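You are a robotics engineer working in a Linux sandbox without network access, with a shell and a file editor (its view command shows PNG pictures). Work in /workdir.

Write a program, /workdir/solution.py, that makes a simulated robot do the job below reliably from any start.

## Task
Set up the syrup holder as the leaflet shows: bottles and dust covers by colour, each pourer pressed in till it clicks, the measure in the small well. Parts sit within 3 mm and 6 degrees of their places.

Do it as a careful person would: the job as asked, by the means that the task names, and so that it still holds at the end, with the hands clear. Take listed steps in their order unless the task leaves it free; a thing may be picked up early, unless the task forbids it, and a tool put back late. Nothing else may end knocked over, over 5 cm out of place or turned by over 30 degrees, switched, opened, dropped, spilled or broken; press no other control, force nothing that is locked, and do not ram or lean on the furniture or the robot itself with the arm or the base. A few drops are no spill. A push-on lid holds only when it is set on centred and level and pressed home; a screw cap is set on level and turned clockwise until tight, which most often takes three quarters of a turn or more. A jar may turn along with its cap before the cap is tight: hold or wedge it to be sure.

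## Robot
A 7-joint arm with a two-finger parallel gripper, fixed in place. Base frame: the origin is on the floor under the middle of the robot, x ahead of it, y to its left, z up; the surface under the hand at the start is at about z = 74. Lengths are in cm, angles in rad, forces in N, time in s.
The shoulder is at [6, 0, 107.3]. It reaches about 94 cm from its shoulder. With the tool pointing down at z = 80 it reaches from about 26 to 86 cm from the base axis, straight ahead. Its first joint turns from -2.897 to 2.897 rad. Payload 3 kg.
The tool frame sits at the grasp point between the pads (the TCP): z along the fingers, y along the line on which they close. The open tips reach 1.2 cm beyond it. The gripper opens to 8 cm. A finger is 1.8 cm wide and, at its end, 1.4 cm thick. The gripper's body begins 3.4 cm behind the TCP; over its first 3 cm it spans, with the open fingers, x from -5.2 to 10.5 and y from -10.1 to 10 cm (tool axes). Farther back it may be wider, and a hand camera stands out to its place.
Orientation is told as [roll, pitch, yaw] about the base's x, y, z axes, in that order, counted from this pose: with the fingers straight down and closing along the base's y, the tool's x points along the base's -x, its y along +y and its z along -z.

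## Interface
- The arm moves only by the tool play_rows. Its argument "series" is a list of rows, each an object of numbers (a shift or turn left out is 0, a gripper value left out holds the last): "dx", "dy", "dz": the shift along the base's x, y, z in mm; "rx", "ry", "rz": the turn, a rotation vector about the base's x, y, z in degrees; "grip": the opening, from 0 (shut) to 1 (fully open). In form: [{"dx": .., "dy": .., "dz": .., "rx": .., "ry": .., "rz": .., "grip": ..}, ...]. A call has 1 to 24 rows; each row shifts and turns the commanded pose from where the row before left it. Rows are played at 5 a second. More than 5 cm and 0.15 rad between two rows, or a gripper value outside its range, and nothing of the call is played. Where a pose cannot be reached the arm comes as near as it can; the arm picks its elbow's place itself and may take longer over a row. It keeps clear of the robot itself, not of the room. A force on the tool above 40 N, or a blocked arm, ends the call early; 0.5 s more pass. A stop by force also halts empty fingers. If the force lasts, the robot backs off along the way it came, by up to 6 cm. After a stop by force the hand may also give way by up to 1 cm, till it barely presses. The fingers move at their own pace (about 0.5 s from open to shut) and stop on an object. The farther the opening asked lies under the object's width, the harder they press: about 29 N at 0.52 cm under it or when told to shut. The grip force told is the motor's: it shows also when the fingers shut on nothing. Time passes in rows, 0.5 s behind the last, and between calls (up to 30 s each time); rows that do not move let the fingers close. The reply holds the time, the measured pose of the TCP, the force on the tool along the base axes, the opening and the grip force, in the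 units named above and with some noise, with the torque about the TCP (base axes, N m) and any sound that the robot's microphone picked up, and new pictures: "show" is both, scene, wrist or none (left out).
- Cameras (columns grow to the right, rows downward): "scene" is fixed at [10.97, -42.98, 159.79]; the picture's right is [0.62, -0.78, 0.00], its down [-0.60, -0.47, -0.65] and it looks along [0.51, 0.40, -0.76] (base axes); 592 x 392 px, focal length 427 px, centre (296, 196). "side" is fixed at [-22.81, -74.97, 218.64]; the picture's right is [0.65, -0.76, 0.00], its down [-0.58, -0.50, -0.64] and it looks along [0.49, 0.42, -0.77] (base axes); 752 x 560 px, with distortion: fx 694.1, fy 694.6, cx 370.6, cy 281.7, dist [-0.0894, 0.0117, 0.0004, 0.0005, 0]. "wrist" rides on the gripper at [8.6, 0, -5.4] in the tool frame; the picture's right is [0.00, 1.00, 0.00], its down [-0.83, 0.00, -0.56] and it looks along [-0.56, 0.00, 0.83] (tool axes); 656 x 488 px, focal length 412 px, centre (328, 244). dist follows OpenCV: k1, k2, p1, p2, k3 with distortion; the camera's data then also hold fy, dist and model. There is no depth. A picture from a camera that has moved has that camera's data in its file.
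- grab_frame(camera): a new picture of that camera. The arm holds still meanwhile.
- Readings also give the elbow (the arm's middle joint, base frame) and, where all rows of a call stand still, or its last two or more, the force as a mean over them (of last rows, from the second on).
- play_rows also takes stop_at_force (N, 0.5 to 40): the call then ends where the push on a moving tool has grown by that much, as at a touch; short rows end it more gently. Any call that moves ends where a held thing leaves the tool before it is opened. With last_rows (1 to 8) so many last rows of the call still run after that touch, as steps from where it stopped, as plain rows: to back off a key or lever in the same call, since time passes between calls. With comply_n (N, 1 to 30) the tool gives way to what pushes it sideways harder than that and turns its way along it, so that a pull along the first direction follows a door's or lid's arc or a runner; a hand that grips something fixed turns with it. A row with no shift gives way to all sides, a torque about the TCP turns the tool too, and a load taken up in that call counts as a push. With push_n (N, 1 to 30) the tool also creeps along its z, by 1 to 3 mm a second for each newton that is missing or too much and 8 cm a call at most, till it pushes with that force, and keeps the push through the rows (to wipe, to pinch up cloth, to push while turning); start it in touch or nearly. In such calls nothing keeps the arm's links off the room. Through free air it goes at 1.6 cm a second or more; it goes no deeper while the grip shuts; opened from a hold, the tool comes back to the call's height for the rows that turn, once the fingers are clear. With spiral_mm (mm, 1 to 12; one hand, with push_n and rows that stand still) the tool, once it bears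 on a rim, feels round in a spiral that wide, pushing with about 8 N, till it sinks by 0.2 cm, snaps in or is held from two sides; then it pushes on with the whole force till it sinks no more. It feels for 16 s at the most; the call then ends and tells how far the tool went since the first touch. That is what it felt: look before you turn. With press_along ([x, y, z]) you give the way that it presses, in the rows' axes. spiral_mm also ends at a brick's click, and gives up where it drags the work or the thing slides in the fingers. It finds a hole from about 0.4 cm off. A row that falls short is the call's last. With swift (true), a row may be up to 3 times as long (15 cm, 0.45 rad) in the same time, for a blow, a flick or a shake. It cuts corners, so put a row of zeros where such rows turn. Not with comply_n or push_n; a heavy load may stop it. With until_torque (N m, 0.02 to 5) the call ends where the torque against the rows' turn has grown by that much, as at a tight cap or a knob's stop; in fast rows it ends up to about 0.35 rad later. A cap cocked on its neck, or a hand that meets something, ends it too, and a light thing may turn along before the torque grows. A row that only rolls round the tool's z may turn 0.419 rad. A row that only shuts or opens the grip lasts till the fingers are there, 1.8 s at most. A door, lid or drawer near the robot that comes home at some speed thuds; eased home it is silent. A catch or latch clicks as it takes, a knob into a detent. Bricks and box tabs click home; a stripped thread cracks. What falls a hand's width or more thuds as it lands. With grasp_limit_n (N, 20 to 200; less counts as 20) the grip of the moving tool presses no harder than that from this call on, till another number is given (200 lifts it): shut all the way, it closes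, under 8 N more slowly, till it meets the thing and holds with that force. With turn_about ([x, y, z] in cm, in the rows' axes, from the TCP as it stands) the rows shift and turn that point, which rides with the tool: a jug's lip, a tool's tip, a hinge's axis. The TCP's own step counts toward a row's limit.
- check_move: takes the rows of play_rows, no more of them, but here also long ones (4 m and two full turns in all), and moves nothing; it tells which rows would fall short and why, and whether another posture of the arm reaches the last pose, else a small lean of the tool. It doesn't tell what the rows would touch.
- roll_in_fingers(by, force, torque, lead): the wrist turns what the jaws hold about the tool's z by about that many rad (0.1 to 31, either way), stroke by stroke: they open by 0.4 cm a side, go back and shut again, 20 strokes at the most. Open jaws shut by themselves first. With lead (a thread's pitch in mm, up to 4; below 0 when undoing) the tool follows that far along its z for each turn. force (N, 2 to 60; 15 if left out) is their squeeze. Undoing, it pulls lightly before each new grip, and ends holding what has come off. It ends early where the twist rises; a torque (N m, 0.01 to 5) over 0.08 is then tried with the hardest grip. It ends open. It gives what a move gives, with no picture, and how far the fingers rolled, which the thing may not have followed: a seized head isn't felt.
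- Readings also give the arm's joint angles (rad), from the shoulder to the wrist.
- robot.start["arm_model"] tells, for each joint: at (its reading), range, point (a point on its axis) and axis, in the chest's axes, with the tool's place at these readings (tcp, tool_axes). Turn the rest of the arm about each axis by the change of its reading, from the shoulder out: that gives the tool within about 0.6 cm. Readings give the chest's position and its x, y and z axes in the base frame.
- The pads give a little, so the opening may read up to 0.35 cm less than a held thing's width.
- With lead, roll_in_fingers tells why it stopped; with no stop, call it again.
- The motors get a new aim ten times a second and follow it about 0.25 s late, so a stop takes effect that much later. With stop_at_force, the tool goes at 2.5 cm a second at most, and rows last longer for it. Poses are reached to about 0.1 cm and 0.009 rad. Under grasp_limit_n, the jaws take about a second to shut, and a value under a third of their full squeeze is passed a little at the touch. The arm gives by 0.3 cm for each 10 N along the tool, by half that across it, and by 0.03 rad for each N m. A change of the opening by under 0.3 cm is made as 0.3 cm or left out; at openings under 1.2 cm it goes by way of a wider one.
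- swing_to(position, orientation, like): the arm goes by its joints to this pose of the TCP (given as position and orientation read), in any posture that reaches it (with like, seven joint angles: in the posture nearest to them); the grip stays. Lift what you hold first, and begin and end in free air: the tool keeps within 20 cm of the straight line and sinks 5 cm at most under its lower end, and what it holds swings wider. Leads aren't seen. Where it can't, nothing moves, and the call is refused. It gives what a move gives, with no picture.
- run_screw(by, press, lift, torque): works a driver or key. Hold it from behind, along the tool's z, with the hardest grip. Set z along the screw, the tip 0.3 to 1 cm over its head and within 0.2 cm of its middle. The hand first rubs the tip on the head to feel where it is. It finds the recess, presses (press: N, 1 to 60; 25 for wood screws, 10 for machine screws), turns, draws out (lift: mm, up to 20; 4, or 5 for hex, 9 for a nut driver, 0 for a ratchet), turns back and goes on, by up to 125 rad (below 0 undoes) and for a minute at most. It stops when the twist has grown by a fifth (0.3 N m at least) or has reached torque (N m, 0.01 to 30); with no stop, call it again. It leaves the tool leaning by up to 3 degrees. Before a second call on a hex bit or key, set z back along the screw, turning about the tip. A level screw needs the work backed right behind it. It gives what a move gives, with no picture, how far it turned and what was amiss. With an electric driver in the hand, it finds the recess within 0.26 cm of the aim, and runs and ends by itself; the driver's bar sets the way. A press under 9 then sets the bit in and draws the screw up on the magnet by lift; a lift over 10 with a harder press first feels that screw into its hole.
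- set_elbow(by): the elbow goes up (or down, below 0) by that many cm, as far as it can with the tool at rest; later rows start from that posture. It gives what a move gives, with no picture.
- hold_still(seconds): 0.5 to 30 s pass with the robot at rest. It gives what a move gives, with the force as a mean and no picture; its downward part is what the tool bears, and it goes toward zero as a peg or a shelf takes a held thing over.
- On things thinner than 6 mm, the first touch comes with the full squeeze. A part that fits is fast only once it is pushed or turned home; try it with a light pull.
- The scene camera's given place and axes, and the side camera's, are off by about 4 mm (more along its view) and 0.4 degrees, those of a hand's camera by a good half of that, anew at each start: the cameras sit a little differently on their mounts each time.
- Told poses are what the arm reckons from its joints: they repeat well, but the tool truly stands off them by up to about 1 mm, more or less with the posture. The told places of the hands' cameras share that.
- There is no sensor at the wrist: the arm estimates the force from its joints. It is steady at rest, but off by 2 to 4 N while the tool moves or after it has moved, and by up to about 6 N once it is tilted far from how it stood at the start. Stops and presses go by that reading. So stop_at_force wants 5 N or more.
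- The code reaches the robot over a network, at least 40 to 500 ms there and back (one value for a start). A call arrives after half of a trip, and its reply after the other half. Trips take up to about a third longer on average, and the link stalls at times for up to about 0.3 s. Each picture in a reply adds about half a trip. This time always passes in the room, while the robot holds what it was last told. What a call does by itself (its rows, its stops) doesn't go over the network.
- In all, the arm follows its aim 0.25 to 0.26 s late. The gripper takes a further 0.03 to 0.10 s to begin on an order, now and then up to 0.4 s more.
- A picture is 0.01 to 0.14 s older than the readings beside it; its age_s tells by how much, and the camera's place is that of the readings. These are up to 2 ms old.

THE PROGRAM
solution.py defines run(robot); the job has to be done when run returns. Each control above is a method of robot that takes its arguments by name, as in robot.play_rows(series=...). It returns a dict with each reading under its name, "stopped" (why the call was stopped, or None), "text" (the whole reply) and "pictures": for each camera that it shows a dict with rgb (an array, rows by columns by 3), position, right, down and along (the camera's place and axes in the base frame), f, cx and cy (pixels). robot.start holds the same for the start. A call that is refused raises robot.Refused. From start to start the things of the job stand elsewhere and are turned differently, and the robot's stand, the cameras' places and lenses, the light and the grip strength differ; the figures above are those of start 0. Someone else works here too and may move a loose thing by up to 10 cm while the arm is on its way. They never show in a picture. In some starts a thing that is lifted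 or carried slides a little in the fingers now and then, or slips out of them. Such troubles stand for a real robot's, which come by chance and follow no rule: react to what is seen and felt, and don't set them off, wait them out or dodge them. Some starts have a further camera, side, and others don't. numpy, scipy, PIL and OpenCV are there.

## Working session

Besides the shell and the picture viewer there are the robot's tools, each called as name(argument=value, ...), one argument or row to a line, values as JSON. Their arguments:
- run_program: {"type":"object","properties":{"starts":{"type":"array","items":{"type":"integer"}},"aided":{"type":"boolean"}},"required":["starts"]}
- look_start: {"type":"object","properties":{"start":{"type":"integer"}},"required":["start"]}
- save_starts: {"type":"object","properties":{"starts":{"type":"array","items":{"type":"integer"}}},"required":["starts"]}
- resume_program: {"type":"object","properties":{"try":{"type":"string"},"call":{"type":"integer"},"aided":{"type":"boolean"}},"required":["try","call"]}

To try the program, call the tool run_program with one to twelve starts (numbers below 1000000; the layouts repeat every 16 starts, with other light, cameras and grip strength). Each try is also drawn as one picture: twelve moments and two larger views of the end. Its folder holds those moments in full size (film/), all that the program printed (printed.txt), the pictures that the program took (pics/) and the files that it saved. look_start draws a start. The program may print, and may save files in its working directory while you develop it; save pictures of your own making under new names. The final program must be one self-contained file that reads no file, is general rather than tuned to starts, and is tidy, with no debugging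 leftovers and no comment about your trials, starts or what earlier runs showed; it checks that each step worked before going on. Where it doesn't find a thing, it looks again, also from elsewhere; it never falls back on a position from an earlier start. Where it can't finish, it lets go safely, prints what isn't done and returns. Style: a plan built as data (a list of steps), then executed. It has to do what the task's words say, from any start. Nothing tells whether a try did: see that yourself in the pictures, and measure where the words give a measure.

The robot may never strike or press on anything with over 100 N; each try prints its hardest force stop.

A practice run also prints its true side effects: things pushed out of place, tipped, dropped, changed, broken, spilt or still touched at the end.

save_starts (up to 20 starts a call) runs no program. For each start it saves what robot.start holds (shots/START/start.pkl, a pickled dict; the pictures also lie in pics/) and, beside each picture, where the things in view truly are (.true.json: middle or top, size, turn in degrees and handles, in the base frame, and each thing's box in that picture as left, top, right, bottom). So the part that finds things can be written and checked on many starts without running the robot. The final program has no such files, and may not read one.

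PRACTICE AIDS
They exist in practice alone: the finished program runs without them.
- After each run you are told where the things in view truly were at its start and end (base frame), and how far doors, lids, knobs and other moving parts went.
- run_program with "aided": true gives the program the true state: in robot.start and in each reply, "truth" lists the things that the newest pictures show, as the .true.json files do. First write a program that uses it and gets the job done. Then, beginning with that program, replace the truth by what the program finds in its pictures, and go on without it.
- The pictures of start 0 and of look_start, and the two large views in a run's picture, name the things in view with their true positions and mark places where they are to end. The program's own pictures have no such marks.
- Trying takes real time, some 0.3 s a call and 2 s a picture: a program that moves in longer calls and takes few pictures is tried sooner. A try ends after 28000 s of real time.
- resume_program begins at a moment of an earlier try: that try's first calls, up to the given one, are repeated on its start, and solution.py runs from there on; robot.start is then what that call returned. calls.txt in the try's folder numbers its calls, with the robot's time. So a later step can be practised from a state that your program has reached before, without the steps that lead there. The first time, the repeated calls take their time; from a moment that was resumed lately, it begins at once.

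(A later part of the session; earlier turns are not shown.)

```bash
cd /workdir/dev; cat p1_shapes.py p2_vision.py
```

```text
"""Sets up the syrup holder: bottles, pourers, dust covers and the measure.

Lengths are in cm, forces in N, angles in degrees unless a name says rad.
All that is seen is seen with the hand's camera, by fitting the outlines of
known shapes to the edges in its pictures.
"""
from copy import copy
from dataclasses import dataclass, field, replace
from itertools import permutations, product

import cv2
import numpy as np
from scipy.spatial.transform import Rotation

COLOURS = ("red", "yellow", "green", "purple")
X, Y, UP = np.eye(3)
FINGERS_DOWN = np.diag([-1.0, 1.0, -1.0])


# ---------------------------------------------------------------- geometry

def unit(v):
    v = np.asarray(v, float)
    return v / np.maximum(np.linalg.norm(v, axis=-1, keepdims=True), 1e-9)


def turn(axis, degrees):
    return Rotation.from_rotvec(np.radians(degrees) * unit(axis)).as_matrix()


def rotvec(matrix):
    return Rotation.from_matrix(matrix).as_rotvec()


def heading(degrees):
    a = np.radians(degrees)
    return np.stack([np.cos(a), np.sin(a), np.zeros_like(a)], -1)


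def bearing(v):
    return float(np.degrees(np.arctan2(v[1], v[0])))


def angle(a, b):
    return float(np.degrees(np.arccos(np.clip(unit(a) @ unit(b), -1, 1))))


def wrap(degrees):
    return (degrees + 180) % 360 - 180


def gap(a, b):
    """Level distance between two points."""
    return float(np.hypot(*(np.asarray(a)[:2] - np.asarray(b)[:2])))


def align(a, b):
    """The least rotation that takes direction a to direction b."""
    return turn(np.cross(a, b), angle(a, b))


def ramp(x, low, high):
    return np.clip((x - low) / (high - low), 0, 1)


@dataclass(frozen=True, eq=False)
class Pose:
    p: np.ndarray
    R: np.ndarray = field(default_factory=lambda: np.eye(3))

    @property
    def axis(self):
        return self.R[:, 2]

    def at(self, local):
        return np.asarray(local, float) @ self.R.T + self.p

    def local(self, points):
        return (np.asarray(points, float) - self.p) @ self.R

    def inverse(self):
        return Pose(-self.p @ self.R, self.R.T)

    def __matmul__(self, other):
        return Pose(self.at(other.p), self.R @ other.R)

    def shifted(self, by):
        return Pose(self.p + by, self.R)

    def turned(self, rotation, about):
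        return Pose(about + rotation @ (self.p - about), rotation @ self.R)

    def towards(self, other, share):
        spin = Rotation.from_rotvec(share * rotvec(other.R @ self.R.T))
        return Pose(self.p + share * (other.p - self.p), spin.as_matrix() @ self.R)


def tool_axes(yaw, lean=0.0):
    """Fingers down, the camera facing the bearing yaw, the tips leant that way."""
    return turn(UP, yaw) @ turn(Y, -lean) @ FINGERS_DOWN


# ------------------------------------------------------------------ shapes

def ring_points(centre, radius, count):
    spokes = heading(np.arange(count) * 360.0 / count)
    return np.asarray(centre) + radius * spokes, np.cross(UP, spokes)


def line_points(a, b, spacing):
    a, b = np.asarray(a, float), np.asarray(b, float)
    count = max(3, int(np.linalg.norm(b - a) / spacing))
    share = (np.arange(count)[:, None] + 0.5) / count
    return a + share * (b - a), np.tile(unit(b - a), (count, 1))


def cone_sides(eye, a, b, radius_a, radius_b, spacing):
    """The two lines that bound the cone from a to b as seen from the eye."""
    a, b = np.asarray(a, float), np.asarray(b, float)
    axis = unit(b - a)
    height = (eye - a) @ axis
    out = eye - a - height * axis
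    reach = radius_a + (radius_b - radius_a) * height / np.linalg.norm(b - a)
    cos = reach / max(np.linalg.norm(out), 1e-6)
    if abs(cos) > 0.98:
        return []
    across = np.sqrt(1 - cos ** 2) * np.cross(axis, unit(out))
    return [line_points(a + radius_a * e, b + radius_b * e, spacing)
            for e in (cos * unit(out) + across, cos * unit(out) - across)]


@dataclass(frozen=True, eq=False)
class Round:
    """A part that is round about its z axis, with its foot at the origin.

    profile: (height, radius) of the outside, from foot to top.
    sides:   (height, radius, height, radius, tint) of walls whose outline shows.
    rings:   (height, radius, tint) of circles that show.
    marks:   (height, radius, degrees from the side facing the camera, tint,
             weight) of spots that have that tint or, weighing below 0, lack it.
    rests:   (height of the foot, slope of the axis) as it lies on its side.
    A tint names a colour map of a View; "own" stands for the part's colour.
    """
    name: str
    profile: tuple
    sides: tuple
    rings: tuple
    marks: tuple
    rests: tuple
    spacing: float
    bend: tuple = ()

    @property
    def height(self):
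        return self.profile[-1][0]

    def radius(self, height):
        return np.interp(height, *zip(*self.profile), left=0, right=0)

    @property
    def span(self):
        return max(self.height, 2 * self.bend[1][2] - self.height) if self.bend else self.height + 2

    def skin(self):
        """Points all over the outside."""
        heights = np.union1d([h for h, _ in self.profile], np.arange(0, self.height, 2.0))
        return np.vstack([ring_points(h * UP, self.radius(h), 10)[0] for h in heights] + list(self.bend[:2]))

    def hides(self, points, eye):
        """Which of the points (in the part's axes) lie behind the part."""
        steps = 0.12 * 1.16 ** np.arange(36)
        along = points[:, None] + steps[:, None] * unit(eye - points)[:, None]
        inside = np.hypot(along[..., 0], along[..., 1]) < self.radius(along[..., 2]) - 0.04
        return inside.any(1)

    def outline(self, eye):
        pieces = []
        for h0, r0, h1, r1, tint in self.sides:
            lines = cone_sides(eye, h0 * UP, h1 * UP, r0, r1, self.spacing)
            pieces += [(*line, tint) for line in lines]
        for h, r, tint in self.rings:
            pieces.append((*ring_points(h * UP, r, int(6.3 * r / self.spacing)), tint))
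        if self.bend:
            pieces += [(*line, "any") for line in cone_sides(eye, *self.bend, self.spacing)]
        return pieces

    def distance(self, points):
        """Distance of the points (in the part's axes) from the part."""
        spot = np.stack([points[..., 2], np.hypot(points[..., 0], points[..., 1])], -1)
        corners = np.array([(0, 0), *self.profile, (self.height, 0)], float)
        start, run = corners[:-1], np.diff(corners, axis=0)
        offset = spot[..., None, :] - start
        share = np.clip((offset * run).sum(-1) / (run * run).sum(-1), 0, 1)
        away = np.linalg.norm(offset - share[..., None] * run, axis=-1).min(-1)
        away = np.where(spot[..., 1] < self.radius(spot[..., 0]), -away, away)
        if self.bend:
            knee, tip, radius, _ = (np.array(v) for v in self.bend)
            share = np.clip((points - knee) @ (tip - knee) / np.sum((tip - knee) ** 2), 0, 0.92)
            nearest = knee + share[..., None] * (tip - knee)
            away = np.minimum(away, np.linalg.norm(points - nearest, axis=-1) - 0.8 * radius)
        return away


@dataclass(frozen=True, eq=False)
class Bar:
    """A bar along x with round holes (x, radius); the origin is under its middle."""
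    name: str
    size: tuple
    holes: tuple = ()

    @property
    def height(self):
        return self.size[2]

    @property
    def span(self):
        return float(np.linalg.norm(self.size))

    def skin(self):
        """Points all over the top."""
        return np.array(list(product(np.linspace(-0.5, 0.5, 9), (-0.5, 0.5), (1,)))) * self.size

    def hides(self, points, eye):
        steps = 0.15 * 1.2 ** np.arange(24)
        along = points[:, None] + steps[:, None] * unit(eye - points)[:, None]
        inside = self.distance(along) < -0.05
        for x, radius in self.holes:
            inside &= np.hypot(along[..., 0] - x, along[..., 1]) > radius
        return inside.any(1)

    def outline(self, eye):
        x, y, z = self.size[0] / 2, self.size[1] / 2, self.size[2]
        corners = [(x, y, z), (-x, y, z), (-x, -y, z), (x, -y, z)]
        pieces = [(*line_points(a, b, 1.0), "any")
                  for a, b in zip(corners, corners[1:] + corners[:1])]
        return pieces + [(*ring_points((at, 0, z), r, int(14 * r)), "any") for at, r in self.holes]

    def distance(self, points):
        half = np.array(self.size) / 2
        beyond = np.abs(points - half[2] * UP) - half
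        return np.linalg.norm(np.maximum(beyond, 0), axis=-1) + np.minimum(beyond.max(-1), 0)


@dataclass(frozen=True)
class Fingertips:
    """The crisp edges of the fingertips, in the tool's axes."""
    opening: float

    def hides(self, points, eye):
        return np.zeros(len(points), bool)

    def outline(self, eye):
        lines = np.array([((0.88, 0.955, -0.6), (0.88, 0.955, 0.6)), ((0.88, 1.46, -0.6), (0.88, 1.46, 0.6)),
                          ((0.88, 0.2, 0.92), (0.88, 0.8, 0.92))]) + self.opening / 2 * Y
        return [(*line_points(*line * (1, side, 1), 0.1), "any") for line in lines for side in (1, -1)]


def both(height, radius, degrees, tint, weight):
    return (height, radius, degrees, tint, weight), (height, radius, -degrees, tint, weight)


BOTTLE = Round(
    "bottle", ((0, 2.6), (10.4, 2.6), (13.2, 1.27), (16, 1.27)),
    sides=((0.5, 2.6, 4.4, 2.6, "any"), (4.5, 2.62, 9.0, 2.62, "any"), (9.1, 2.6, 10.3, 2.6, "any"),
           (10.8, 2.42, 13.0, 1.37, "any"), (13.4, 1.27, 16, 1.27, "any")),
    rings=((4.5, 2.62, "any"), (5.0, 2.62, "any"), (8.5, 2.62, "any"), (9.0, 2.62, "any"), (16, 1.27, "any")),
    marks=((11.3, 0, 0, "own", 3), (4.75, 2.6, 0, "own", 1), (8.75, 2.6, 0, "own", 1),
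           *both(4.75, 2.6, 45, "own", 0.5), *both(8.75, 2.6, 45, "own", 0.5),
           *both(6.7, 3.6, 90, "own", -1), *both(11.3, 3.4, 90, "own", -1), (1.5, 2.6, 0, "own", -1)),
    rests=((2.6, 0),), spacing=0.45)
COVER = Round(
    "dust cover", ((0, 1.8), (7.4, 1.5), (7.9, 1.1)),
    sides=((0.2, 1.79, 7.3, 1.5, "own"),),
    rings=((0, 1.8, "own"), (7.6, 1.45, "own")),
    marks=((4, 0, 0, "own", 1), (1, 0, 0, "own", 1), (7, 0, 0, "own", 1),
           *both(2, 1.1, 90, "own", 1), *both(6.5, 0.9, 90, "own", 1),
           *both(2, 2.5, 90, "own", -1), *both(6.5, 2.2, 90, "own", -1)),
    rests=((1.8, -2.3),), spacing=0.35)
MEASURE = Round(
    "measure", ((0, 1.8), (6.2, 1.8)),
    sides=((0.2, 1.8, 6.0, 1.8, "any"),),
    rings=((0, 1.8, "any"), (6.2, 1.66, "any")),
    marks=((3.1, 0, 0, "own", 1), (1, 0, 0, "own", 1), (6.2, 0, 0, "hollow", 2),
           *both(2, 1.1, 90, "own", 1), *both(5.5, 1.0, 90, "own", 1),
           *both(2, 2.5, 90, "own", -1), *both(5.5, 2.5, 90, "own", -1)),
    rests=((1.8, 0),), spacing=0.35)
POURER = Round(
    "pourer", ((0, 0.62), (0.3, 0.82), (2.09, 0.82), (2.1, 1.38), (3.1, 1.38), (3.11, 0.42), (5.4, 0.3)),
    sides=((0.3, 0.82, 2.0, 0.81, "black"), (2.15, 1.36, 3.05, 1.36, "any"), (3.4, 0.42, 5.3, 0.3, "any")),
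    rings=((0.03, 0.62, "black"), (2.1, 1.36, "any"), (3.1, 1.36, "any")),
    marks=((0.9, 0, 0, "black", 2), *both(0.9, 0.45, 90, "black", 1), *both(0.9, 1.6, 90, "black", -1),
           (2.6, 1.4, 0, "steel", 1), (4.2, 0, 0, "steel", 1), (5.4, 0, 0, "steel", 1),
           (-1.2, 0, 0, "black", -1), (4.2, 0, 0, "black", -1)),
    rests=((1.45, -1), (0.7, 18.4)), spacing=0.18,
    bend=((0, 0, 5.4), (0.73, 0, 7.55), 0.3, 0.19))
STRAIGHT_PART = replace(POURER, bend=())
HOLDER = Bar("holder", (33, 7.6, 4.0), ((-12.5, 2.67), (-5.5, 2.67), (1.5, 2.67), (8.5, 2.67), (13.7, 1.87)))
LEAFLET = Bar("leaflet", (42, 29.7, 0.4))
BLOCK = Bar("pourer block", (20, 4.4, 2.6), tuple((x, 0.97) for x in (-7.5, -2.5, 2.5, 7.5)))
WELL_FLOOR = 0.8
COLLAR = 2.6
POURER_SEAT, COVER_SEAT = 13.9, 15.0  # of their feet, over the bottle's


@dataclass(eq=False)
class Thing:
    shape: object
    pose: Pose
    colour: str = ""
    match: float = 0.0

    @property
    def name(self):
        return f"{self.colour} {self.shape.name}".strip()

    @property
    def middle(self):
        return self.pose.at(self.shape.height / 2 * UP)

    @property
    def tilt(self):
        return angle(self.pose.axis, UP)

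    def placed(self, pose):
        return replace(self, pose=pose)

    def distance(self, points):
        return self.shape.distance(self.pose.local(points))


# ---------------------------------------------------------------- pictures

TABLE_RGB = np.array([175, 125, 72]) / 255
FINGER_HULL = np.array([(x, y, z) for x in (-1.05, 1.05) for y, z in (
    (-0.05, 1.25), (1.5, 1.25), (-0.05, -0.8), (2.7, -2.6), (0.3, -3.4), (2.7, -3.4))])


def table_colour(pictures):
    """The colour of the table top, which fills most of these pictures."""
    rgb = np.concatenate([p["rgb"][:350:4, ::4].reshape(-1, 3) for p in pictures]) / 255
    wood = (rgb[:, 0] > 1.12 * rgb[:, 1]) & (rgb[:, 1] > 1.15 * rgb[:, 2]) & (rgb[:, 0] > 0.3)
    return np.median(rgb[wood] if wood.any() else rgb, 0)


def sample(image, pixels):
    """The image's values at these pixel places, interpolated."""
    flat = pixels.reshape(-1, 2).astype(np.float32) - 0.5
    count = len(flat)
    flat = np.pad(flat, ((0, 1024 - count % 1024), (0, 0))).reshape(-1, 1024, 2)
    values = cv2.remap(image, flat, None, cv2.INTER_LINEAR, borderMode=cv2.BORDER_REPLICATE)
    return values.reshape(-1, *image.shape[2:])[:count].reshape(pixels.shape[:-1] + image.shape[2:])


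class View:
    """A picture of the hand's camera; mount corrects the camera's told pose."""

    def __init__(self, picture, tool, opening, mount, wood):
        axes = np.array([picture[k] for k in ("right", "down", "along")], float).T
        self.told = Pose(np.array(picture["position"], float), Rotation.from_matrix(axes).as_matrix())
        self.camera = self.told @ mount
        self.tool, self.opening = tool, opening
        self.focal = float(picture["f"])
        self.centre = np.array([picture["cx"], picture["cy"]], float)
        self.rgb = (picture["rgb"] / 255 * TABLE_RGB / wood).astype(np.float32)
        logs = np.log(cv2.GaussianBlur(self.rgb, (0, 0), 0.8) + 0.08)
        self.shades = logs @ np.float32([[1 / 3, 2, 0], [1 / 3, -2, 1.5], [1 / 3, 0, -1.5]])
        self.tints = {}
        self.clear = np.zeros(self.rgb.shape[:2], np.uint8)
        self.clear[4:-4, 4:-4] = 1
        for side in (1, -1):
            corners, _ = self.project(tool.at((FINGER_HULL + opening / 2 * Y) * (1, side, 1)))
            hull = cv2.convexHull(corners.astype(np.int32))
            cv2.fillConvexPoly(self.clear, hull, 0)
            cv2.polylines(self.clear, [hull], True, 0, 9)

    def project(self, points):
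        local = self.camera.local(points)
        depth = np.maximum(local[..., 2], 0.5)
        return self.centre + self.focal * local[..., :2] / depth[..., None], depth

    def shows(self, pixels):
        return sample(self.clear, pixels) > 0

    def tint(self, name):
        """How much each pixel has the named look, from 0 to 1."""
        if name not in self.tints:
            hsv = cv2.cvtColor(cv2.GaussianBlur(self.rgb, (0, 0), 1.0), cv2.COLOR_RGB2HSV)
< truncated lines 388-464 >
...read."""
    step = np.zeros(rows.shape[1])
    for _ in range(3):
        weight = clear / (1 + ((offsets - rows @ step) / (0.45 * reach)) ** 2) ** 2
        weighted = rows.T * weight / (1 + 0.3 * reach ** 2)
        step = np.linalg.solve(weighted @ rows + np.diag(spread ** -2.0),
                               weighted @ offsets - drift / spread ** 2)
    return step


def match(thing, views, others=()):
    """The share of the thing's outline that the views bear out."""
    found = [edges(view, thing, 2, others)[2:] for view in views]
    offsets, clear = (np.concatenate(part) for part in zip(*found))
    return float((clear * np.exp(-(offsets / 1.5) ** 2)).sum() / max(len(clear), 25))


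def fit(thing, views, spread, others=(), slack=0.6, axes=np.eye(3), pivot=None):
    """The thing, moved until its outline lies on the edges in the views.

    spread: how far it may shift along the axes (cm) and turn about them (degrees).
    slack:  how far off its outline may be at first (cm).
    """
    spread = np.maximum(np.array(spread, float) * np.repeat([1, np.pi / 180], 3), 1e-5)
    hinge = thing.pose.local(thing.middle if pivot is None else pivot)
    others = [other for other in others if other is not thing]
    drift = np.zeros(6)
    for shrink in (1, 0.7, 0.5, 0.35, 0.2, 0.1, 0):
        centre = thing.pose.at(hinge)
        rows, offsets, clear, reaches = [], [], [], []
        for view in views:
            reach = max(2.0, shrink * slack * view.focal / np.linalg.norm(view.camera.p - centre))
            points, moves, offset, weight = edges(view, thing, reach, others)
            rows.append(np.hstack([moves @ axes, np.cross(points - centre, moves) @ axes]))
            offsets.append(offset)
            clear.append(weight)
            reaches.append(np.full(len(offset), reach))
        step = solve(*map(np.concatenate, (rows, offsets, clear, reaches)), spread, drift)
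        drift += step
        spin = Rotation.from_rotvec(axes @ step[3:]).as_matrix()
        thing = thing.placed(thing.pose.turned(spin, centre).shifted(axes @ step[:3]))
    return replace(thing, match=match(thing, views, others))


def calibrate(holder, views):
    """The camera's true pose in its told one, and the holder, from views all round it and of the fingertips."""
    mount, drift = Pose(np.zeros(3)), np.zeros(12)
    spread = np.array([3, 3, 0.4, 1e-5, 1e-5, 0.2] + [0.3] * 3 + [0.006] * 3)
    for turn_number, reach in enumerate((10, 8, 6, 4, 3, 2, 6, 4, 3, 2, 2)):
        rows, offsets, clear = [], [], []
        for view in views:
            eye, unmasked = view.camera, copy(view)
            unmasked.clear = np.ones_like(view.clear)
            tips = Thing(Fingertips(view.opening), view.tool)
            for seen_in, thing, loose in ((view, holder, 1), (unmasked, tips, 0))[:1 + (turn_number > 5)]:
                points, moves, offset, weight = edges(seen_in, thing, reach)
                rows.append(np.hstack([loose * moves, loose * np.cross(points - holder.middle, moves),
                                       -moves @ eye.R, -np.cross(points - eye.p, moves) @ eye.R]))
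                offsets.append(offset)
                clear.append(weight)
        step = solve(*map(np.concatenate, (rows, offsets, clear)), reach, spread, drift)
        drift += step
        spin = Rotation.from_rotvec(step[3:6]).as_matrix()
        holder = holder.placed(holder.pose.turned(spin, holder.middle).shifted(step[:3]))
        mount = mount @ Pose(step[6:9], Rotation.from_rotvec(step[9:]).as_matrix())
        for view in views:
            view.camera = view.told @ mount
    return mount, replace(holder, match=match(holder, views))


# ----------------------------------------------------------------- finding

ON_TABLE = (3, 3, 0, 0, 0, 20)


def level_grid(centre, half, spacing):
    steps = np.arange(-half, half + 1e-6, spacing)
    x, y = np.meshgrid(steps, steps, indexing="ij")
    return np.stack([x, y, np.zeros_like(x)], -1) + centre


def mean_tint(views, name, points):
    """The mean of a tint at the points, over the views that show them."""
    total, count = np.zeros(points.shape[:-1]), np.zeros(points.shape[:-1])
    for view in views:
        pixels, _ = view.project(points)
        seen = view.shows(pixels)
        total += seen * sample(view.tint(name), pixels)
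        count += seen
    return total / np.maximum(count, 1)


def find_holder(views, table):
    """The holder, from the row of round rims that its wells make."""
    best, spacing = None, 0.25
    for view in views:
        sight = view.camera.axis
        grid = level_grid(view.camera.p + sight * (table + HOLDER.height - view.camera.p[2]) / sight[2], 45, spacing)
        pixels, _ = view.project(grid)
        flat = cv2.GaussianBlur(sample(view.shades, pixels), (0, 0), 0.8)
        slopes, seen = np.gradient(flat, axis=(0, 1)), view.shows(pixels)
        rims = np.zeros(seen.shape, np.float32)
        for spoke in heading(np.arange(24) * 15.0):
            slope = np.linalg.norm(spoke[0] * slopes[0] + spoke[1] * slopes[1], axis=-1)
            cross = np.linalg.norm(spoke[1] * slopes[0] - spoke[0] * slopes[1], axis=-1)
            shift = np.round(-HOLDER.holes[0][1] * spoke[:2] / spacing).astype(int)
            rims += np.roll(seen * ramp(slope - cross, 0.02, 0.12), shift, (0, 1)) / 24
        rims = cv2.dilate(rims, np.ones((3, 3)))
        for yaw in range(0, 180, 2):
            shifts = [np.round(-(x + 2) * heading(yaw)[:2] / spacing).astype(int) for x, _ in HOLDER.holes[:4]]
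            row = sum(np.roll(rims, shift, (0, 1)) for shift in shifts)
            if best is None or row.max() > best[0]:
                best = row.max(), grid[np.unravel_index(row.argmax(), row.shape)], yaw, view
    _, middle, yaw, view = best
    guesses = [Pose(middle - HOLDER.height * UP + x * heading(y), turn(UP, y))
               for y in (yaw, yaw + 180) for x in (2, -5, 9)]
    return max((fit(Thing(HOLDER, pose), [view], ON_TABLE, slack=0.8) for pose in guesses), key=lambda t: t.match)


def find_block(views, centre, others=()):
    """The pourer block, from its pale top, within 30 cm of a point on the table."""
    spacing = 0.5
    grid = level_grid(centre + BLOCK.height * UP, 40, spacing)
    pale = mean_tint(views, "pale", grid).astype(np.float32)
    pale[np.linalg.norm(grid - centre, axis=-1) > 40] = 0
    guesses = []
    for yaw in range(0, 180, 5):
        away = BLOCK.distance(level_grid(UP, 13, spacing) @ turn(UP, yaw))
        top, rim = away <= 0, (away > 0.4) & (away < 2)
        score = cv2.filter2D(pale, -1, np.float32(top / top.sum() - rim / rim.sum()))
        score[np.linalg.norm(grid - centre, axis=-1) > 30] = 0
        spot = grid[np.unravel_index(score.argmax(), score.shape)]
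        guesses.append((score.max(), Pose(spot - BLOCK.height * UP, turn(UP, yaw))))
    guesses.sort(key=lambda guess: -guess[0])
    return max((fit(Thing(BLOCK, pose), views, ON_TABLE, others, 0.8) for _, pose in guesses[:3]),
               key=lambda t: t.match)


def find_leaflet(views, holder):
    """The leaflet, from its white face, which leans back behind the holder."""
    def standing(x, y, yaw):
        foot = holder.pose @ Pose(np.array([x, y, 0.0]), turn(UP, yaw) @ turn(X, 63))
        return foot @ Pose(LEAFLET.size[1] / 2 * Y - LEAFLET.height * UP)

    spots = level_grid(LEAFLET.height * UP, 24, 2.0).reshape(-1, 3)
    away = LEAFLET.distance(spots)
    face, rim = spots[away <= 0], spots[(away > 0.5) & (away < 3.5) & (spots[:, 1] > -LEAFLET.size[1] / 2)]
    poses = [standing(*place) for place in product(range(-21, 22, 3), range(8, 29, 2), range(-20, 21, 10))]
    inside, outside = (mean_tint(views, "paper", np.array([pose.at(part) for pose in poses])).mean(1)
                       for part in (face, rim))
    return fit(Thing(LEAFLET, poses[np.argmax(inside - outside)]), views, ON_TABLE, slack=3)


def well_colours(holder, views):
    """The x of the well for each colour, read off the wells' floors."""
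    wells = [x for x, _ in HOLDER.holes[:4]]
    shares = np.zeros((4, 4))
    for (w, x), view in product(enumerate(wells), views):
        floor = ring_points((x, 0, WELL_FLOOR), 1.3, 8)[0]
        pixels, _ = view.project(holder.pose.at(floor))
        seen = view.shows(pixels) & ~HOLDER.hides(floor, holder.pose.local(view.camera.p))
        shares[w] += [(seen * sample(view.tint(colour), pixels)).sum() for colour in COLOURS]
    order = max(permutations(range(4)), key=lambda order: np.sqrt(shares[order, range(4)]).sum())
    return {colour: wells[w] for colour, w in zip(COLOURS, order)}


def bare_spots(ground, views):
    """Those of the points round which the views show the table top."""
    round_about = ground[:, None] + ring_points(np.zeros(3), 7, 12)[0]
    return ground[mean_tint(views, "wood", round_about).min(1) > 0.3]


def mark_score(shape, colour, feet, axes, views):
    """How well the marks of parts with these feet and axes agree with the views."""
    total, count = np.zeros(len(feet)), np.zeros(len(feet))
    for view in views:
        sight = view.camera.p - feet
        front = unit(sight - (sight * axes).sum(1, keepdims=True) * axes)
        beside = np.cross(axes, front)
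        score, seen_weight = np.zeros(len(feet)), np.zeros(len(feet))
        for height, radius, degrees, tint, weight in shape.marks:
            spoke = radius * heading(degrees)
            pixels, _ = view.project(feet + height * axes + spoke[0] * front + spoke[1] * beside)
            seen = view.shows(pixels)
            score += seen * weight * sample(view.tint(colour if tint == "own" else tint), pixels)
            seen_weight += seen * max(weight, 0)
        total += score
        count += seen_weight
    return total / np.maximum(count, sum(max(mark[4], 0) for mark in shape.marks))


def guess_poses(shape, colour, views, ground, lying, limit):
    """The likeliest poses of a part that stands or lies over these points of the table."""
    anchor, _, _, tint, _ = shape.marks[0]
    stances = [(0.0, UP[None])]
    if lying:
        round_about = heading(np.arange(0, 360, 12.0))
        stances = [(foot, np.cos(np.radians(slope)) * round_about + np.sin(np.radians(slope)) * UP)
                   for foot, slope in shape.rests]
    feet, axes = [], []
    for foot, directions in stances:
        spots = ground + (foot + anchor * directions[0, 2]) * UP
        tinted = mean_tint(views, colour if tint == "own" else tint, spots)
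        chosen = np.argsort(-tinted)[:600 if lying else 3000]
        spots = spots[chosen[tinted[chosen] > 0.2]]
        feet.append((spots[:, None] - anchor * directions).reshape(-1, 3))
        axes.append(np.tile(directions, (len(spots), 1)))
    feet, axes = np.concatenate(feet), np.concatenate(axes)
    score = mark_score(shape, colour, feet, axes, views)
    poses = []
    while len(poses) < limit and len(score) and score.max() > 0.2:
        best = score.argmax()
        poses.append(Pose(feet[best], align(UP, axes[best])))
        score[(np.linalg.norm(feet - feet[best], axis=1) < 2) & (axes @ axes[best] > 0.75)] = 0
    return poses


def with_bend(pourer, views, others=()):
    """The pourer, turned about its own axis to where its bent spout is seen."""
    rolled = [pourer.placed(pourer.pose @ Pose(np.zeros(3), turn(UP, roll))) for roll in range(0, 360, 20)]
    spout = replace(POURER, sides=(), rings=())
    return max(rolled, key=lambda t: match(replace(t, shape=spout), views, others))


def refine(thing, views, others=(), slack=0.6):
    """A thing that rests near where it is thought to be, fitted to the views."""
    if thing.tilt < 1:
        spread = (2, 2, 0, 0, 0, 0) if isinstance(thing.shape, Round) else ON_TABLE
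        thing = fit(thing, views, spread, others, slack)
    elif thing.shape is POURER:
        collar = thing.pose.at(COLLAR * UP)
        thing = fit(replace(thing, shape=STRAIGHT_PART), views, (2, 2, 0.05, 6, 6, 20), others, slack, pivot=collar)
    else:
        thing = fit(thing, views, (2, 2, 0.1, 3, 3, 20), others, slack)
    if thing.shape.name == POURER.name:
        thing = with_bend(replace(thing, shape=POURER), views, others)
        free = (0.1, 0.1, 0.1, 1.5, 1.5, 15) if thing.tilt >= 1 else (0.1, 0.1, 0, 0, 0, 15)
        thing = fit(thing, views, free, others, 0.15, thing.pose.R, thing.pose.at(COLLAR * UP))
    return thing


def fit_held(part, view, others):
    """The part as it sits in the fingers, where it may have slid or swivelled."""
    tool = view.tool
    plain = replace(part, shape=STRAIGHT_PART) if part.shape is POURER else part
    slides = [tool.R @ (x, 0, z) for x in (0, -0.7, 0.7) for z in (0, -0.7, 0.7)]
    poses = [part.pose.shifted(slide) for slide in (*slides, -1.4 * part.pose.axis, -2.1 * part.pose.axis)]
    poses += [part.pose.turned(turn(tool.R[:, 1], swivel), tool.p) for swivel in (10, -10, 22, -22, 36, -36)]
    fits = [fit(plain.placed(pose), [view], (0.3, 0.03, 0.3, 0.5, 4, 0.5), others, 0.4, tool.R, tool.p)
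            for pose in poses]
    best = max(fits, key=lambda thing: thing.match + 0.03 * (thing is fits[0]))
    return replace(best, shape=part.shape)


def with_marks(part, views):
    """The part, with a match that is high only if its marks show, too."""
    marks = mark_score(part.shape, part.colour, part.pose.p[None], part.pose.axis[None], views)[0]
    return replace(part, match=part.match * float(ramp(marks, 0.05, 0.4)))


def appraise(guess, views, others):
    """A rough guess at a part, fitted and weighed."""
    if not views:
        return replace(guess, match=0)
    return with_marks(max((refine(guess, views, others, slack) for slack in (0.6, 1.5)), key=lambda t: t.match), views)


def find_parts(shape, colour, views, ground, lying, others=(), limit=4):
    """Parts of one kind over these points of the table, the best matches first."""
    found = []
    for pose in guess_poses(shape, colour, views, ground, lying, limit):
        guess = Thing(shape, pose, colour)
        near = nearest_views(views, guess.middle)
        if near and all(other.distance(guess.middle) > 0.2 for other in others):
            found.append(appraise(guess, near, others))
    return sorted(found, key=lambda t: -t.match)


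def nearest_views(views, point, count=4):
    showing = [view for view in views if view.shows(view.project(point)[0])]
    return sorted(showing, key=lambda view: np.linalg.norm(view.camera.p - point))[:count]




def in_sight(thing, view, others):
    """Whether the view would show most of the thing, near enough to tell."""
    points, eye = thing.pose.at(thing.shape.skin()), view.camera.p
    seen = view.shows(view.project(points)[0])
    for other in others:
        if other is not thing and seen.any() and is_between(other, eye, thing):
            seen &= ~other.shape.hides(other.pose.local(points), other.pose.local(eye))
    return seen.mean() > 0.55 and np.linalg.norm(thing.middle - eye) < 62
```

```bash
cd /workdir/dev; sed -n 52,140p p2_vision.py
```

```text
        return sample(self.clear, pixels) > 0

    def tint(self, name):
        """How much each pixel has the named look, from 0 to 1."""
        if name not in self.tints:
            hsv = cv2.cvtColor(cv2.GaussianBlur(self.rgb, (0, 0), 1.0), cv2.COLOR_RGB2HSV)
            hue, sat, val = (hsv[..., 0] + 130) % 360 - 130, hsv[..., 1], hsv[..., 2]
            lit = ramp(val, 0.1, 0.17)
            looks = {
                "red": lambda: ramp(hue, -14, -8) * ramp(hue, 15, 11) * ramp(sat, 0.18, 0.27)
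                * ramp(val, 0.3, 0.42),
                "yellow": lambda: ramp(hue + 22 * (sat - 0.6).clip(0), 37, 41) * ramp(hue, 62, 55)
                * ramp(sat, 0.25, 0.38) * lit,
                "green": lambda: ramp(hue, 50, 65) * ramp(hue, 175, 155) * ramp(sat, 0.12, 0.22) * lit,
                "purple": lambda: ramp(hue, -110, -95) * ramp(hue, -4, -14) * ramp(sat, 0.1, 0.2) * lit,
                "copper": lambda: ramp(hue, 10, 15) * ramp(hue, 29.5, 26) * ramp(sat, 0.63, 0.73),
                "hollow": lambda: ramp(hue, 20, 14) * ramp(sat, 0.55, 0.7) * ramp(val, 0.52, 0.4),
                "black": lambda: ramp(val, 0.4, 0.28) * ramp(sat * val, 0.13, 0.08),
                "steel": lambda: cv2.dilate(ramp(sat, 0.4, 0.26) * ramp(val, 0.33, 0.48), np.ones((3, 3))),
                "pale": lambda: ramp(val, 0.6, 0.74) * ramp(sat, 0.54, 0.49) * ramp(hue, 30, 32.5)
                * ramp(hue, 42, 38) * ramp(sat, 0.2, 0.3),
                "wood": lambda: ramp(hue, 20, 25) * ramp(hue, 42, 37) * ramp(sat, 0.35, 0.45) * ramp(val, 0.3, 0.42),
                "paper": lambda: ramp(sat, 0.3, 0.22) * ramp(val, 0.5, 0.62),
            }
            self.tints[name] = looks[name]().astype(np.float32)
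        return self.tints[name]


def edges(view, thing, reach, others=()):
    """Pairs the points of the thing's outline with edges up to reach pixels off.

    Returns the points, the pixels by which each moves for a cm along the base's
    axes, how far off its edge is, and how clear that edge is.
    """
    eye = thing.pose.local(view.camera.p)
    pieces = thing.shape.outline(eye)
    nothing = np.zeros((0, 3)), np.zeros((0, 3)), np.zeros(0), np.zeros(0)
    if not pieces:
        return nothing
    local = np.concatenate([piece[0] for piece in pieces])
    tangents = np.concatenate([piece[1] for piece in pieces]) @ thing.pose.R.T
    tints = np.concatenate([[piece[2]] * len(piece[0]) for piece in pieces])
    points = thing.pose.at(local)
    pixels, depth = view.project(points)
    keep = view.shows(pixels) & (depth > 2) & ~thing.shape.hides(local, eye)
    for other in others:
        if other is not thing and keep.any() and is_between(other, view.camera.p, thing):
            keep[keep] = ~other.shape.hides(other.pose.local(points[keep]), other.pose.local(view.camera.p))
    points, tangents, tints, pixels = points[keep], tangents[keep], tints[keep], pixels[keep]
    if not keep.any():
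        return nothing
    normals = unit(view.project(points + 0.01 * tangents)[0] - pixels)[:, ::-1] * (1, -1)
    moves = np.stack([((view.project(points + 0.01 * e)[0] - pixels) * normals).sum(1) / 0.01
                      for e in np.eye(3)], 1)

    half = int(np.ceil(reach)) + 3
    across = np.arange(-half, half + 1.0)
    spots = pixels[:, None] + across[:, None] * normals[:, None]
    beside = 1.2 * normals[:, None, ::-1] * (1, -1)
    shades = sum(sample(view.shades, spots + k * beside) for k in (-1, 0, 1)) / 3
    slope = np.linalg.norm(shades[:, 2:] - shades[:, :-2], axis=-1)
    before, here, after = slope[:, :-2], slope[:, 1:-1], slope[:, 2:]
    clear = here ** 2 / (here ** 2 + 0.11 ** 2) * (here >= before) * (here > after)
    for name in set(tints) - {"any"}:
        rows = tints == name
        tint = sample(view.tint(thing.colour if name == "own" else name), spots[rows])
        clear[rows] *= 0.2 + 0.8 * ramp(np.abs(tint[:, 4:] - tint[:, :-4]), 0.1, 0.5)
    offsets = across[2:-2] + 0.5 * (after - before) / np.maximum(2 * here - before - after, 1e-6)
    clear *= view.shows(spots[:, 2:-2])
    merit = clear * (0.3 + here) ** 0.5 * np.exp(-(across[2:-2] / reach) ** 2)
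    best = np.arange(len(points)), merit.argmax(1)
    return points, moves, np.where(merit[best] > 0, offsets[best], 0), clear[best]


def is_between(other, eye, thing):
    """Whether the other thing may hide some of the thing from the eye."""
    sight = thing.middle - eye
    share = np.clip((other.middle - eye) @ sight / (sight @ sight), 0, 1)
    return np.linalg.norm(eye + share * sight - other.middle) < (other.shape.span + share * thing.shape.span) / 2


def solve(rows, offsets, clear, reach, spread, drift):
    """The robust least-squares step for unknowns with that prior spread."""
    step = np.zeros(rows.shape[1])
    for _ in range(3):
        weight = clear / (1 + ((offsets - rows @ step) / (0.45 * reach)) ** 2) ** 2
        weighted = rows.T * weight / (1 + 0.3 * reach ** 2)
        step = np.linalg.solve(weighted @ rows + np.diag(spread ** -2.0),
                               weighted @ offsets - drift / spread ** 2)
```

```bash
cd /workdir/dev; cat p3_arm.py p4_plan.py
```

```text
# --------------------------------------------------------------------- arm

class Setback(Exception):
    """A step did not go as planned."""


class Chain:
    """The arm's kinematics, for many postures at once."""

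    def __init__(self, start):
        model = start["arm_model"]
        chest = Pose(np.array(start["chest position"], float), np.array(start["chest axes"], float).T)
        self.at = np.array(model["at"])
        self.low, self.high = np.array(model["range"]).T
        self.points = chest.at(model["point"])
        self.axes = unit(model["axis"]) @ chest.R.T
        self.tool = chest @ Pose(np.array(model["tcp"]), np.array(model["tool_axes"]).T)

    def forward(self, joints):
        """The tool's place and axes, and a point and the axis of each joint."""
        spin, shift = np.tile(np.eye(3), (len(joints), 1, 1)), np.zeros((len(joints), 3))
        points, axes = np.zeros((2, len(joints), 7, 3))
        for j in range(7):
            points[:, j], axes[:, j] = spin @ self.points[j] + shift, spin @ self.axes[j]
            step = Rotation.from_rotvec((joints[:, j, None] - self.at[j]) * axes[:, j]).as_matrix()
            spin = step @ spin
            shift = (step @ (shift - points[:, j])[..., None])[..., 0] + points[:, j]
        return spin @ self.tool.p + shift, spin @ self.tool.R, points, axes

    def yaw(self, pose):
        """The bearing that the camera faces, wound the way that the wrist can turn."""
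        middle = bearing(pose.p - self.points[0]) - np.degrees(self.low[6] + self.high[6]) / 2
        return middle + wrap(bearing(pose.R[:, 1]) - 90 - middle)

    def solve(self, poses):
        """Joint angles for the poses, and how far (rad) each posture is from a limit."""
        places, frames = np.array([pose.p for pose in poses]), np.array([pose.R for pose in poses])
        joints = np.tile([0, 0.3, 0, 1.6, 0, 1.3, 0], (len(poses), 1))
        joints[:, 0] = [np.radians(bearing(pose.p - self.points[0])) for pose in poses]
        joints[:, 6] = joints[:, 0] - np.radians([self.yaw(pose) for pose in poses])
        ease = np.array([1, 1, 0.3, 1, 1, 1, 1])
        for _ in range(25):
            place, frame, points, axes = self.forward(joints)
            error = np.hstack([(places - place) / 30, rotvec(frames @ frame.transpose(0, 2, 1))])
            effect = np.concatenate([np.cross(axes, place[:, None] - points) / 30, axes], 2) * ease[:, None]
            normal = effect.transpose(0, 2, 1) @ effect + 2e-3 * np.eye(6)
            step = ease * (effect @ np.linalg.solve(normal, error[..., None]))[..., 0]
            step /= np.maximum(np.abs(step).max(1, keepdims=True) / 0.5, 1)
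            joints = np.clip(joints + step, self.low, self.high)
        leeway = np.minimum(joints - self.low - [0, 0, 0, 0.3, 0, 0, 0], self.high - joints).min(1)
        return joints, np.where(np.linalg.norm(error, axis=1) < 0.004, leeway, -1)

    def blend(self, start, end, share):
        """A pose on the way between two others, which bends round the shoulder."""
        shoulder, ends = self.points[0], (start, end)
        yaws, sides = [self.yaw(pose) for pose in ends], [bearing(pose.p - shoulder) for pose in ends]
        first, last = (Pose(turn(UP, -side) @ (pose.p - shoulder), turn(UP, -yaw) @ pose.R)
                       for pose, yaw, side in zip(ends, yaws, sides))
        between = first.towards(last, share)
        yaw, side = (np.interp(share, (0, 1), pair) for pair in (yaws, sides))
        return Pose(shoulder + turn(UP, side) @ between.p, turn(UP, yaw) @ between.R)

    def leg(self, start, end, stride, spin=7.5):
        """Poses from start to end, up to stride cm and spin degrees apart, closer at the ends."""
        halfway = self.blend(start, end, 0.5)
        turned = sum(np.degrees(np.linalg.norm(rotvec(halfway.R @ pose.R.T))) for pose in (start, end))
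        length = sum(np.linalg.norm(halfway.p - pose.p) for pose in (start, end))
        count = int(np.ceil(max(length / stride, turned / spin, 0.1))) + 2
        pace = np.minimum(np.minimum(np.arange(count) + 1, count - np.arange(count)) / 3, 1)
        return [self.blend(start, end, share) for share in np.cumsum(pace) / pace.sum()]


class Arm:
    """Moves the robot and keeps its last readings."""

    def __init__(self, robot):
        self.robot = robot
        self.chain = Chain(robot.start)
        self.reading = robot.start
        self.sounds = ""

    @property
    def pose(self):
        spin = Rotation.from_euler("xyz", self.reading["orientation"]).as_matrix()
        return Pose(np.array(self.reading["position"], float), spin @ FINGERS_DOWN)

    @property
    def opening(self):
        return self.reading["gripper_width"]

    def play(self, rows, **options):
        """Plays the rows; returns why they were stopped, if they were."""
        for first in range(0, len(rows), 24):
            try:
                self.reading = self.robot.play_rows(series=rows[first:first + 24], **options)
            except self.robot.Refused as refusal:
                raise Setback(f"a move was refused: {refusal}") from refusal
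            self.sounds += str(self.reading.get("heard") or "")
            if self.reading["stopped"]:
                return self.reading["stopped"]
        return None

    def follow(self, corners, stride=4.0, **options):
        """Goes from corner to corner; returns why it stopped, if it did."""
        poses = [self.pose]
        for corner in corners:
            poses += self.chain.leg(poses[-1], corner, stride)
        steps = [np.r_[10 * (b.p - a.p), np.degrees(rotvec(b.R @ a.R.T))] for a, b in zip(poses, poses[1:])]
        return self.play([dict(zip(("dx", "dy", "dz", "rx", "ry", "rz"), step.tolist())) for step in steps],
                         **options)

    def swing(self, pose):
        """Goes by the joints, high over the table, to the pose with the elbow up."""
        angles = Rotation.from_matrix(pose.R @ FINGERS_DOWN).as_euler("xyz")
        try:
            self.reading = self.robot.swing_to(position=pose.p.tolist(), orientation=angles.tolist(),
                                               like=self.chain.solve([pose])[0][0].tolist())
        except self.robot.Refused:
            return self.follow([pose])
        return self.reading["stopped"]

    def travel(self, corners, stride=4.0):
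        """Follows a way that should be free, and keeps the elbow up."""
        if stopped := self.follow(corners, stride):
            raise Setback(stopped)
        joints = np.array([self.reading["joint angles"], self.chain.solve([self.pose])[0][0]])
        elbow, upright = self.chain.forward(joints)[2][:, 3, 2]
        if upright - elbow > 2:
            self.reading = self.robot.set_elbow(by=float(upright - elbow))

    def open_to(self, width):
        self.play([{"grip": float(np.clip(width / 8, 0, 1))}])

    def picture(self):
        return self.robot.grab_frame(camera="wrist")["pictures"]["wrist"]
# ---------------------------------------------------------------- planning

def balls(xs, ys, zs, radius):
    return [(x, y, z, radius) for x, y, z in product(xs, ys, zs)]


# Balls (x, y, z, radius) in the tool's axes that enclose the hand with a little to spare.
FINGER = np.array(balls((-0.7, 0, 0.7), (0.2, 0.7, 1.18), (1.0, 0.5, 0, -0.5), 0.29)
                  + balls((-0.55, 0.55), (0.5, 1.35), (-1.3,), 0.55)
                  + balls((-0.55, 0.55), (0.6, 1.4, 2.1), (-2.3, -3.0), 0.6))
HAND = np.array(balls((-1.35, -0.45, 0.45, 1.35), np.linspace(-9.7, 9.7, 21), (-3.98,), 0.75)
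                + balls((0,), np.linspace(-8.2, 8.2, 9), (-6.4, -9.2), 2.8)
                + balls((-4.6, -3.4), (-1, 0, 1), (-5.3, -6.5, -7.7), 0.95)
                + balls((9.3,), (-0.6, 0.6), (-6.9,), 2.7) + balls((4, 6.5), (0,), (-8.6,), 2.0)
                + balls((0,), (0,), (-14, -18), 5.6) + balls((0,), (-6.2,), (-13.5,), 3.8))
AMPLE = 5.0
STAND_OFF = 7.0
HOVER = 2.0
GOOD = 1.15


@dataclass(frozen=True, eq=False)
class Grip:
    """A way to hold a part: the tool in the part's axes, the width held, and how little it is liked.

    rolls: the turns about the part's axis that it allows; inserts: whether it can seat the part.
    """
    pose: Pose
    width: float
    cost: float
    inserts: bool = True
    rolls: tuple = tuple(range(0, 360, 10))


def grips(height, slants, back, width, cost, twist=0, **more):
    """Grips at a height on the axis, the tool leant by each slant against it and drawn back."""
    frames = [tool_axes(0, slant) @ turn(UP, twist) for slant in slants]
    return [Grip(Pose(height * UP - back * axes[:, 2], axes), width, cost + 0.03 * rank, **more)
            for rank, axes in enumerate(frames)]


GRIPS = {
    BOTTLE: grips(14.5, (0, 15, -15), 0, 2.54, 0) + grips(14.7, (30, -30, 45), 0, 2.54, 0.1)
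    + grips(7.0, (60, 75, 90, -90), 1.0, 5.2, 0.3, inserts=False),
    COVER: grips(5.2, (0, 15, -15), 0, 3.2, 0) + grips(5.2, (30, -30, 45, 60), 0.2, 3.2, 0.2)
    + grips(4.0, (90, -90, 75), 0.3, 3.3, 0.3, inserts=False),
    MEASURE: grips(5.3, (30, 40, 20, 50, -30, 0), 0, 3.6, 0)
    + grips(3.5, (90, -90, 75, 60), 0.3, 3.6, 0.3, inserts=False),
    POURER: grips(4.5, (0,), 0, 0.8, 0, rolls=(-10, 0, 10, 170, 180, 190))
    + grips(2.9, (50, 55, 60, 45), 0.35, 2.76, 0) + grips(3.5, (45, 55), 0.35, 2.76, 0.2)
    + grips(COLLAR, (90, -90, 75, -75, 105, -105), 0.1, 2.76, 0.1, inserts=False)
    + grips(COLLAR, (90, -90), 2.15, 1.0, 0.3, twist=90, inserts=False)
    + grips(0.9, (90, -90, 105, -105), 0.1, 1.64, 0.3, inserts=False)
    + grips(4.4, (90, -90, 75, -75), 0.2, 0.75, 0.4, inserts=False),
}


@dataclass(frozen=True, eq=False)
class Seat:
    """Where a part goes: its pose in the axes of a host, and how deep it enters.

    sway: how far off the middle it goes down the first half; clicks: whether it has to be pressed in.
    """
    host: Thing
    offset: Pose
    depth: float = 0.0
    sway: np.ndarray = field(default_factory=lambda: np.zeros(3))
    clicks: bool = False

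    @property
    def pose(self):
        return self.host.pose @ self.offset

    def takes(self, part, within):
        """Whether the part is in the seat, or no farther over it than that."""
        off = part.pose.p - self.pose.p
        return np.hypot(*off[:2]) < 0.8 and abs(off[2]) < within and angle(part.pose.axis, self.pose.axis) < 12


@dataclass(frozen=True, eq=False)
class Grasp:
    grip: Grip
    tool: Pose
    opening: float
    merit: float


@dataclass(frozen=True, eq=False)
class Transfer:
    part: Thing
    grasp: Grasp
    seat: Seat
    merit: float


def backed(pose, by):
    return pose.shifted(-by * pose.axis)


def rolled(pose, degrees):
    return pose @ Pose(np.zeros(3), turn(UP, degrees))


class Planner:
    """Chooses grasps, places and ways that the arm reaches and that touch nothing."""

    def __init__(self, chain, table):
        self.chain = chain
        self.table = table

    def room(self, poses, opening, things, load=None, target=None):
        """For each tool pose: the room (cm) round the arm and its load, and how awkward the posture is.

        Room to the table and to the target of a grasp counts manifold, as both are known best.
        """
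        joints, leeway = self.chain.solve(poses)
        _, _, points, axes = self.chain.forward(joints)
        finger = FINGER + (0, opening / 2, 0, 0)
        hand = [HAND, finger, finger * (1, -1, 1, 1)]
        if load:
            hand.append(np.pad(load.pose.at(load.shape.skin()), ((0, 0), (0, 1))))
        hand = np.vstack(hand)
        wrist, forearm = points[:, 4], unit(points[:, 3] - points[:, 4])
        links = [(wrist + 4 * axes[:, 5], 7), (wrist - 4 * axes[:, 5], 7), (points[:, 6] - 12 * axes[:, 6], 6),
                 (wrist + 12 * forearm, 9), (wrist + 24 * forearm, 9)]
        centres = np.concatenate([np.array([pose.at(hand[:, :3]) for pose in poses]),
                                  np.stack([centre for centre, _ in links], 1)], 1)
        radii = np.broadcast_to(np.r_[hand[:, 3], [radius for _, radius in links]], centres.shape[:2])
        room = np.minimum((1 if load else 4) * (centres[..., 2] - self.table - radii), AMPLE)
        for thing in things:
            beyond = np.linalg.norm(centres - thing.middle, axis=-1) - thing.shape.span / 2 - radii
            near = beyond < np.maximum(room.min(1, keepdims=True), 0)
            away = (thing.distance(centres[near]) - radii[near]) * (2 if thing is target else 1)
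            room[near] = np.minimum(room[near], away)
        awkward = 0.6 * ramp(leeway, 0.35, 0) + 0.15 * np.abs(joints[:, 4]) + 0.02 * np.abs(joints[:, 6] + 0.4)
        return np.where(leeway > 0.05, room.min(1), -AMPLE), awkward

    def merits(self, ways, opening, things, target=None):
        """How good each of several short ways is, up to 2; below 0 where it touches or is out of reach."""
        poses = [pose for way in ways for pose in way]
        room, awkward = (v.reshape(len(ways), -1) for v in self.room(poses, opening, things, target=target))
        room = room.min(1)
        return np.where(room > 0, 1 + np.sqrt(np.clip(room, 0, 1)) - np.minimum(awkward.max(1), 0.9), room)

    def grasp(self, part, grip, things):
        """The best grasp of the part with this grip; things include the part."""
        from_above = bearing(part.pose.R.T @ UP) - bearing(-grip.pose.axis)
        rolls = [(roll, 0) for roll in grip.rolls]
        if part.tilt > 25:
            rolls = [(from_above + off, abs(off)) for off in range(-30, 31, 10)]
        tools = [(rolled(part.pose, roll) @ grip.pose, off) for roll, off in rolls]
        tools = [(tool, off) for tool, off in tools if tool.axis[2] < -0.45]
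        options = [Grasp(grip, part.pose, 0, -AMPLE)]
        for opening in np.minimum(grip.width + np.array([2.0, 1.1, 0.6]), 8):
            if tools and max(option.merit for option in options) < 1.7:
                ways = [[backed(tool, by) for by in (0, 1.5, 3.5, STAND_OFF)] for tool, _ in tools]
                options += [Grasp(grip, tool, opening, merit * (1 - off / 150))
                            for (tool, off), merit in zip(tools, self.merits(ways, opening, things, part))]
        return max(options, key=lambda option: option.merit)

    def placing(self, hold, width, seat, things, near):
        """The best turn about its own axis for a part going to the seat, and its merit.

        hold is the tool in the part's axes; of equal turns, the one closest to the tool pose near wins.
        """
        turns = np.arange(0, 360, 10) if seat.pose.axis[2] > 0.9 else np.zeros(1)
        tools = [rolled(seat.pose, degrees) @ hold for degrees in turns]
        ways = [[tool.shifted((seat.depth + HOVER) * UP), tool, backed(tool, 2), backed(tool, STAND_OFF)]
                for tool in tools]
        merits = self.merits(ways, min(width + 0.8, 8), things)
        spin = np.array([abs(self.chain.yaw(tool) - self.chain.yaw(near)) for tool in tools])
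        best = np.argmax(merits + (merits > 0) * (1 - 0.0005 * spin))
        return turns[best], merits[best]

    def ease(self, part, things):
        """The merit of the best grasp of the part, wherever it may have to go."""
        grasps = (self.grasp(part, grip, things) for grip in GRIPS[part.shape])
        return max(grasp.merit - grasp.grip.cost * (grasp.merit > 0.5) for grasp in grasps)

    def transfer(self, part, seats, others):
        """The best grasp that also brings the part to one of the seats; its merit covers both ends."""
        best = Transfer(part, None, None, -AMPLE)
        for grip in GRIPS[part.shape]:
            within = [seat for seat in seats if grip.inserts or not seat.depth]
            if within and best.merit < 1.7 - grip.cost:
                grasp = self.grasp(part, grip, [*others, part])
                hold = part.pose.inverse() @ grasp.tool
                for seat in within:
                    if grasp.merit > max(best.merit + grip.cost + 0.01, 0):
                        merit = min(grasp.merit, self.placing(hold, grip.width, seat, others, grasp.tool)[1])
                        merit = max(merit - grip.cost, 0.01) if merit > 0 else merit
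                        best = max(best, Transfer(part, grasp, seat, merit), key=lambda option: option.merit)
        return best

    def route(self, start, end, opening, things, wanted, load=None):
        """Corners of a short way that keeps the wanted room: up, across, down."""
        front = -unit((end.p - self.chain.points[0]) * (1, 1, 0))
        options = []
        for first, last, detour in product((0, 2, 5, 9, 14, 20, 28), (0, 2, 5, 9, 14, 20), (0, 9, 18)):
            corners = [start, start.shifted(first * UP), end.shifted(last * UP), end]
            if detour:
                corners.insert(2, corners[2].shifted(detour * front))
            options.append(corners)
        options.sort(key=lambda way: sum(np.linalg.norm(b.p - a.p) for a, b in zip(way, way[1:])))
        ends = []
        for pose, heights in ((start, range(29)), (end, range(21))):
            room, _ = self.room([pose.shifted(h * UP) for h in heights], opening, things, load)
            ends.append(np.where(np.minimum.accumulate(room) > min(room[0], 0) - 0.2, room, -AMPLE))
        best = 0.2, None
        for way in options:
            room = min(ends[0][round(way[1].p[2] - start.p[2])], ends[1][round(way[-2].p[2] - end.p[2])])
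            if room > min(best[0] + 0.5, wanted):
                poses = [pose for a, b in zip(way[1:-2], way[2:-1]) for pose in self.chain.leg(a, b, 2.0, 12)]
                room = min(room, self.room(poses, opening, things, load)[0].min())
                if room > best[0]:
                    best = room, way
                if room >= wanted:
                    break
        if best[1] is None:
            raise Setback("no free way was found")
        return [b for a, b in zip(best[1], best[1][1:]) if b is end or np.linalg.norm(b.p - a.p) > 0]
```

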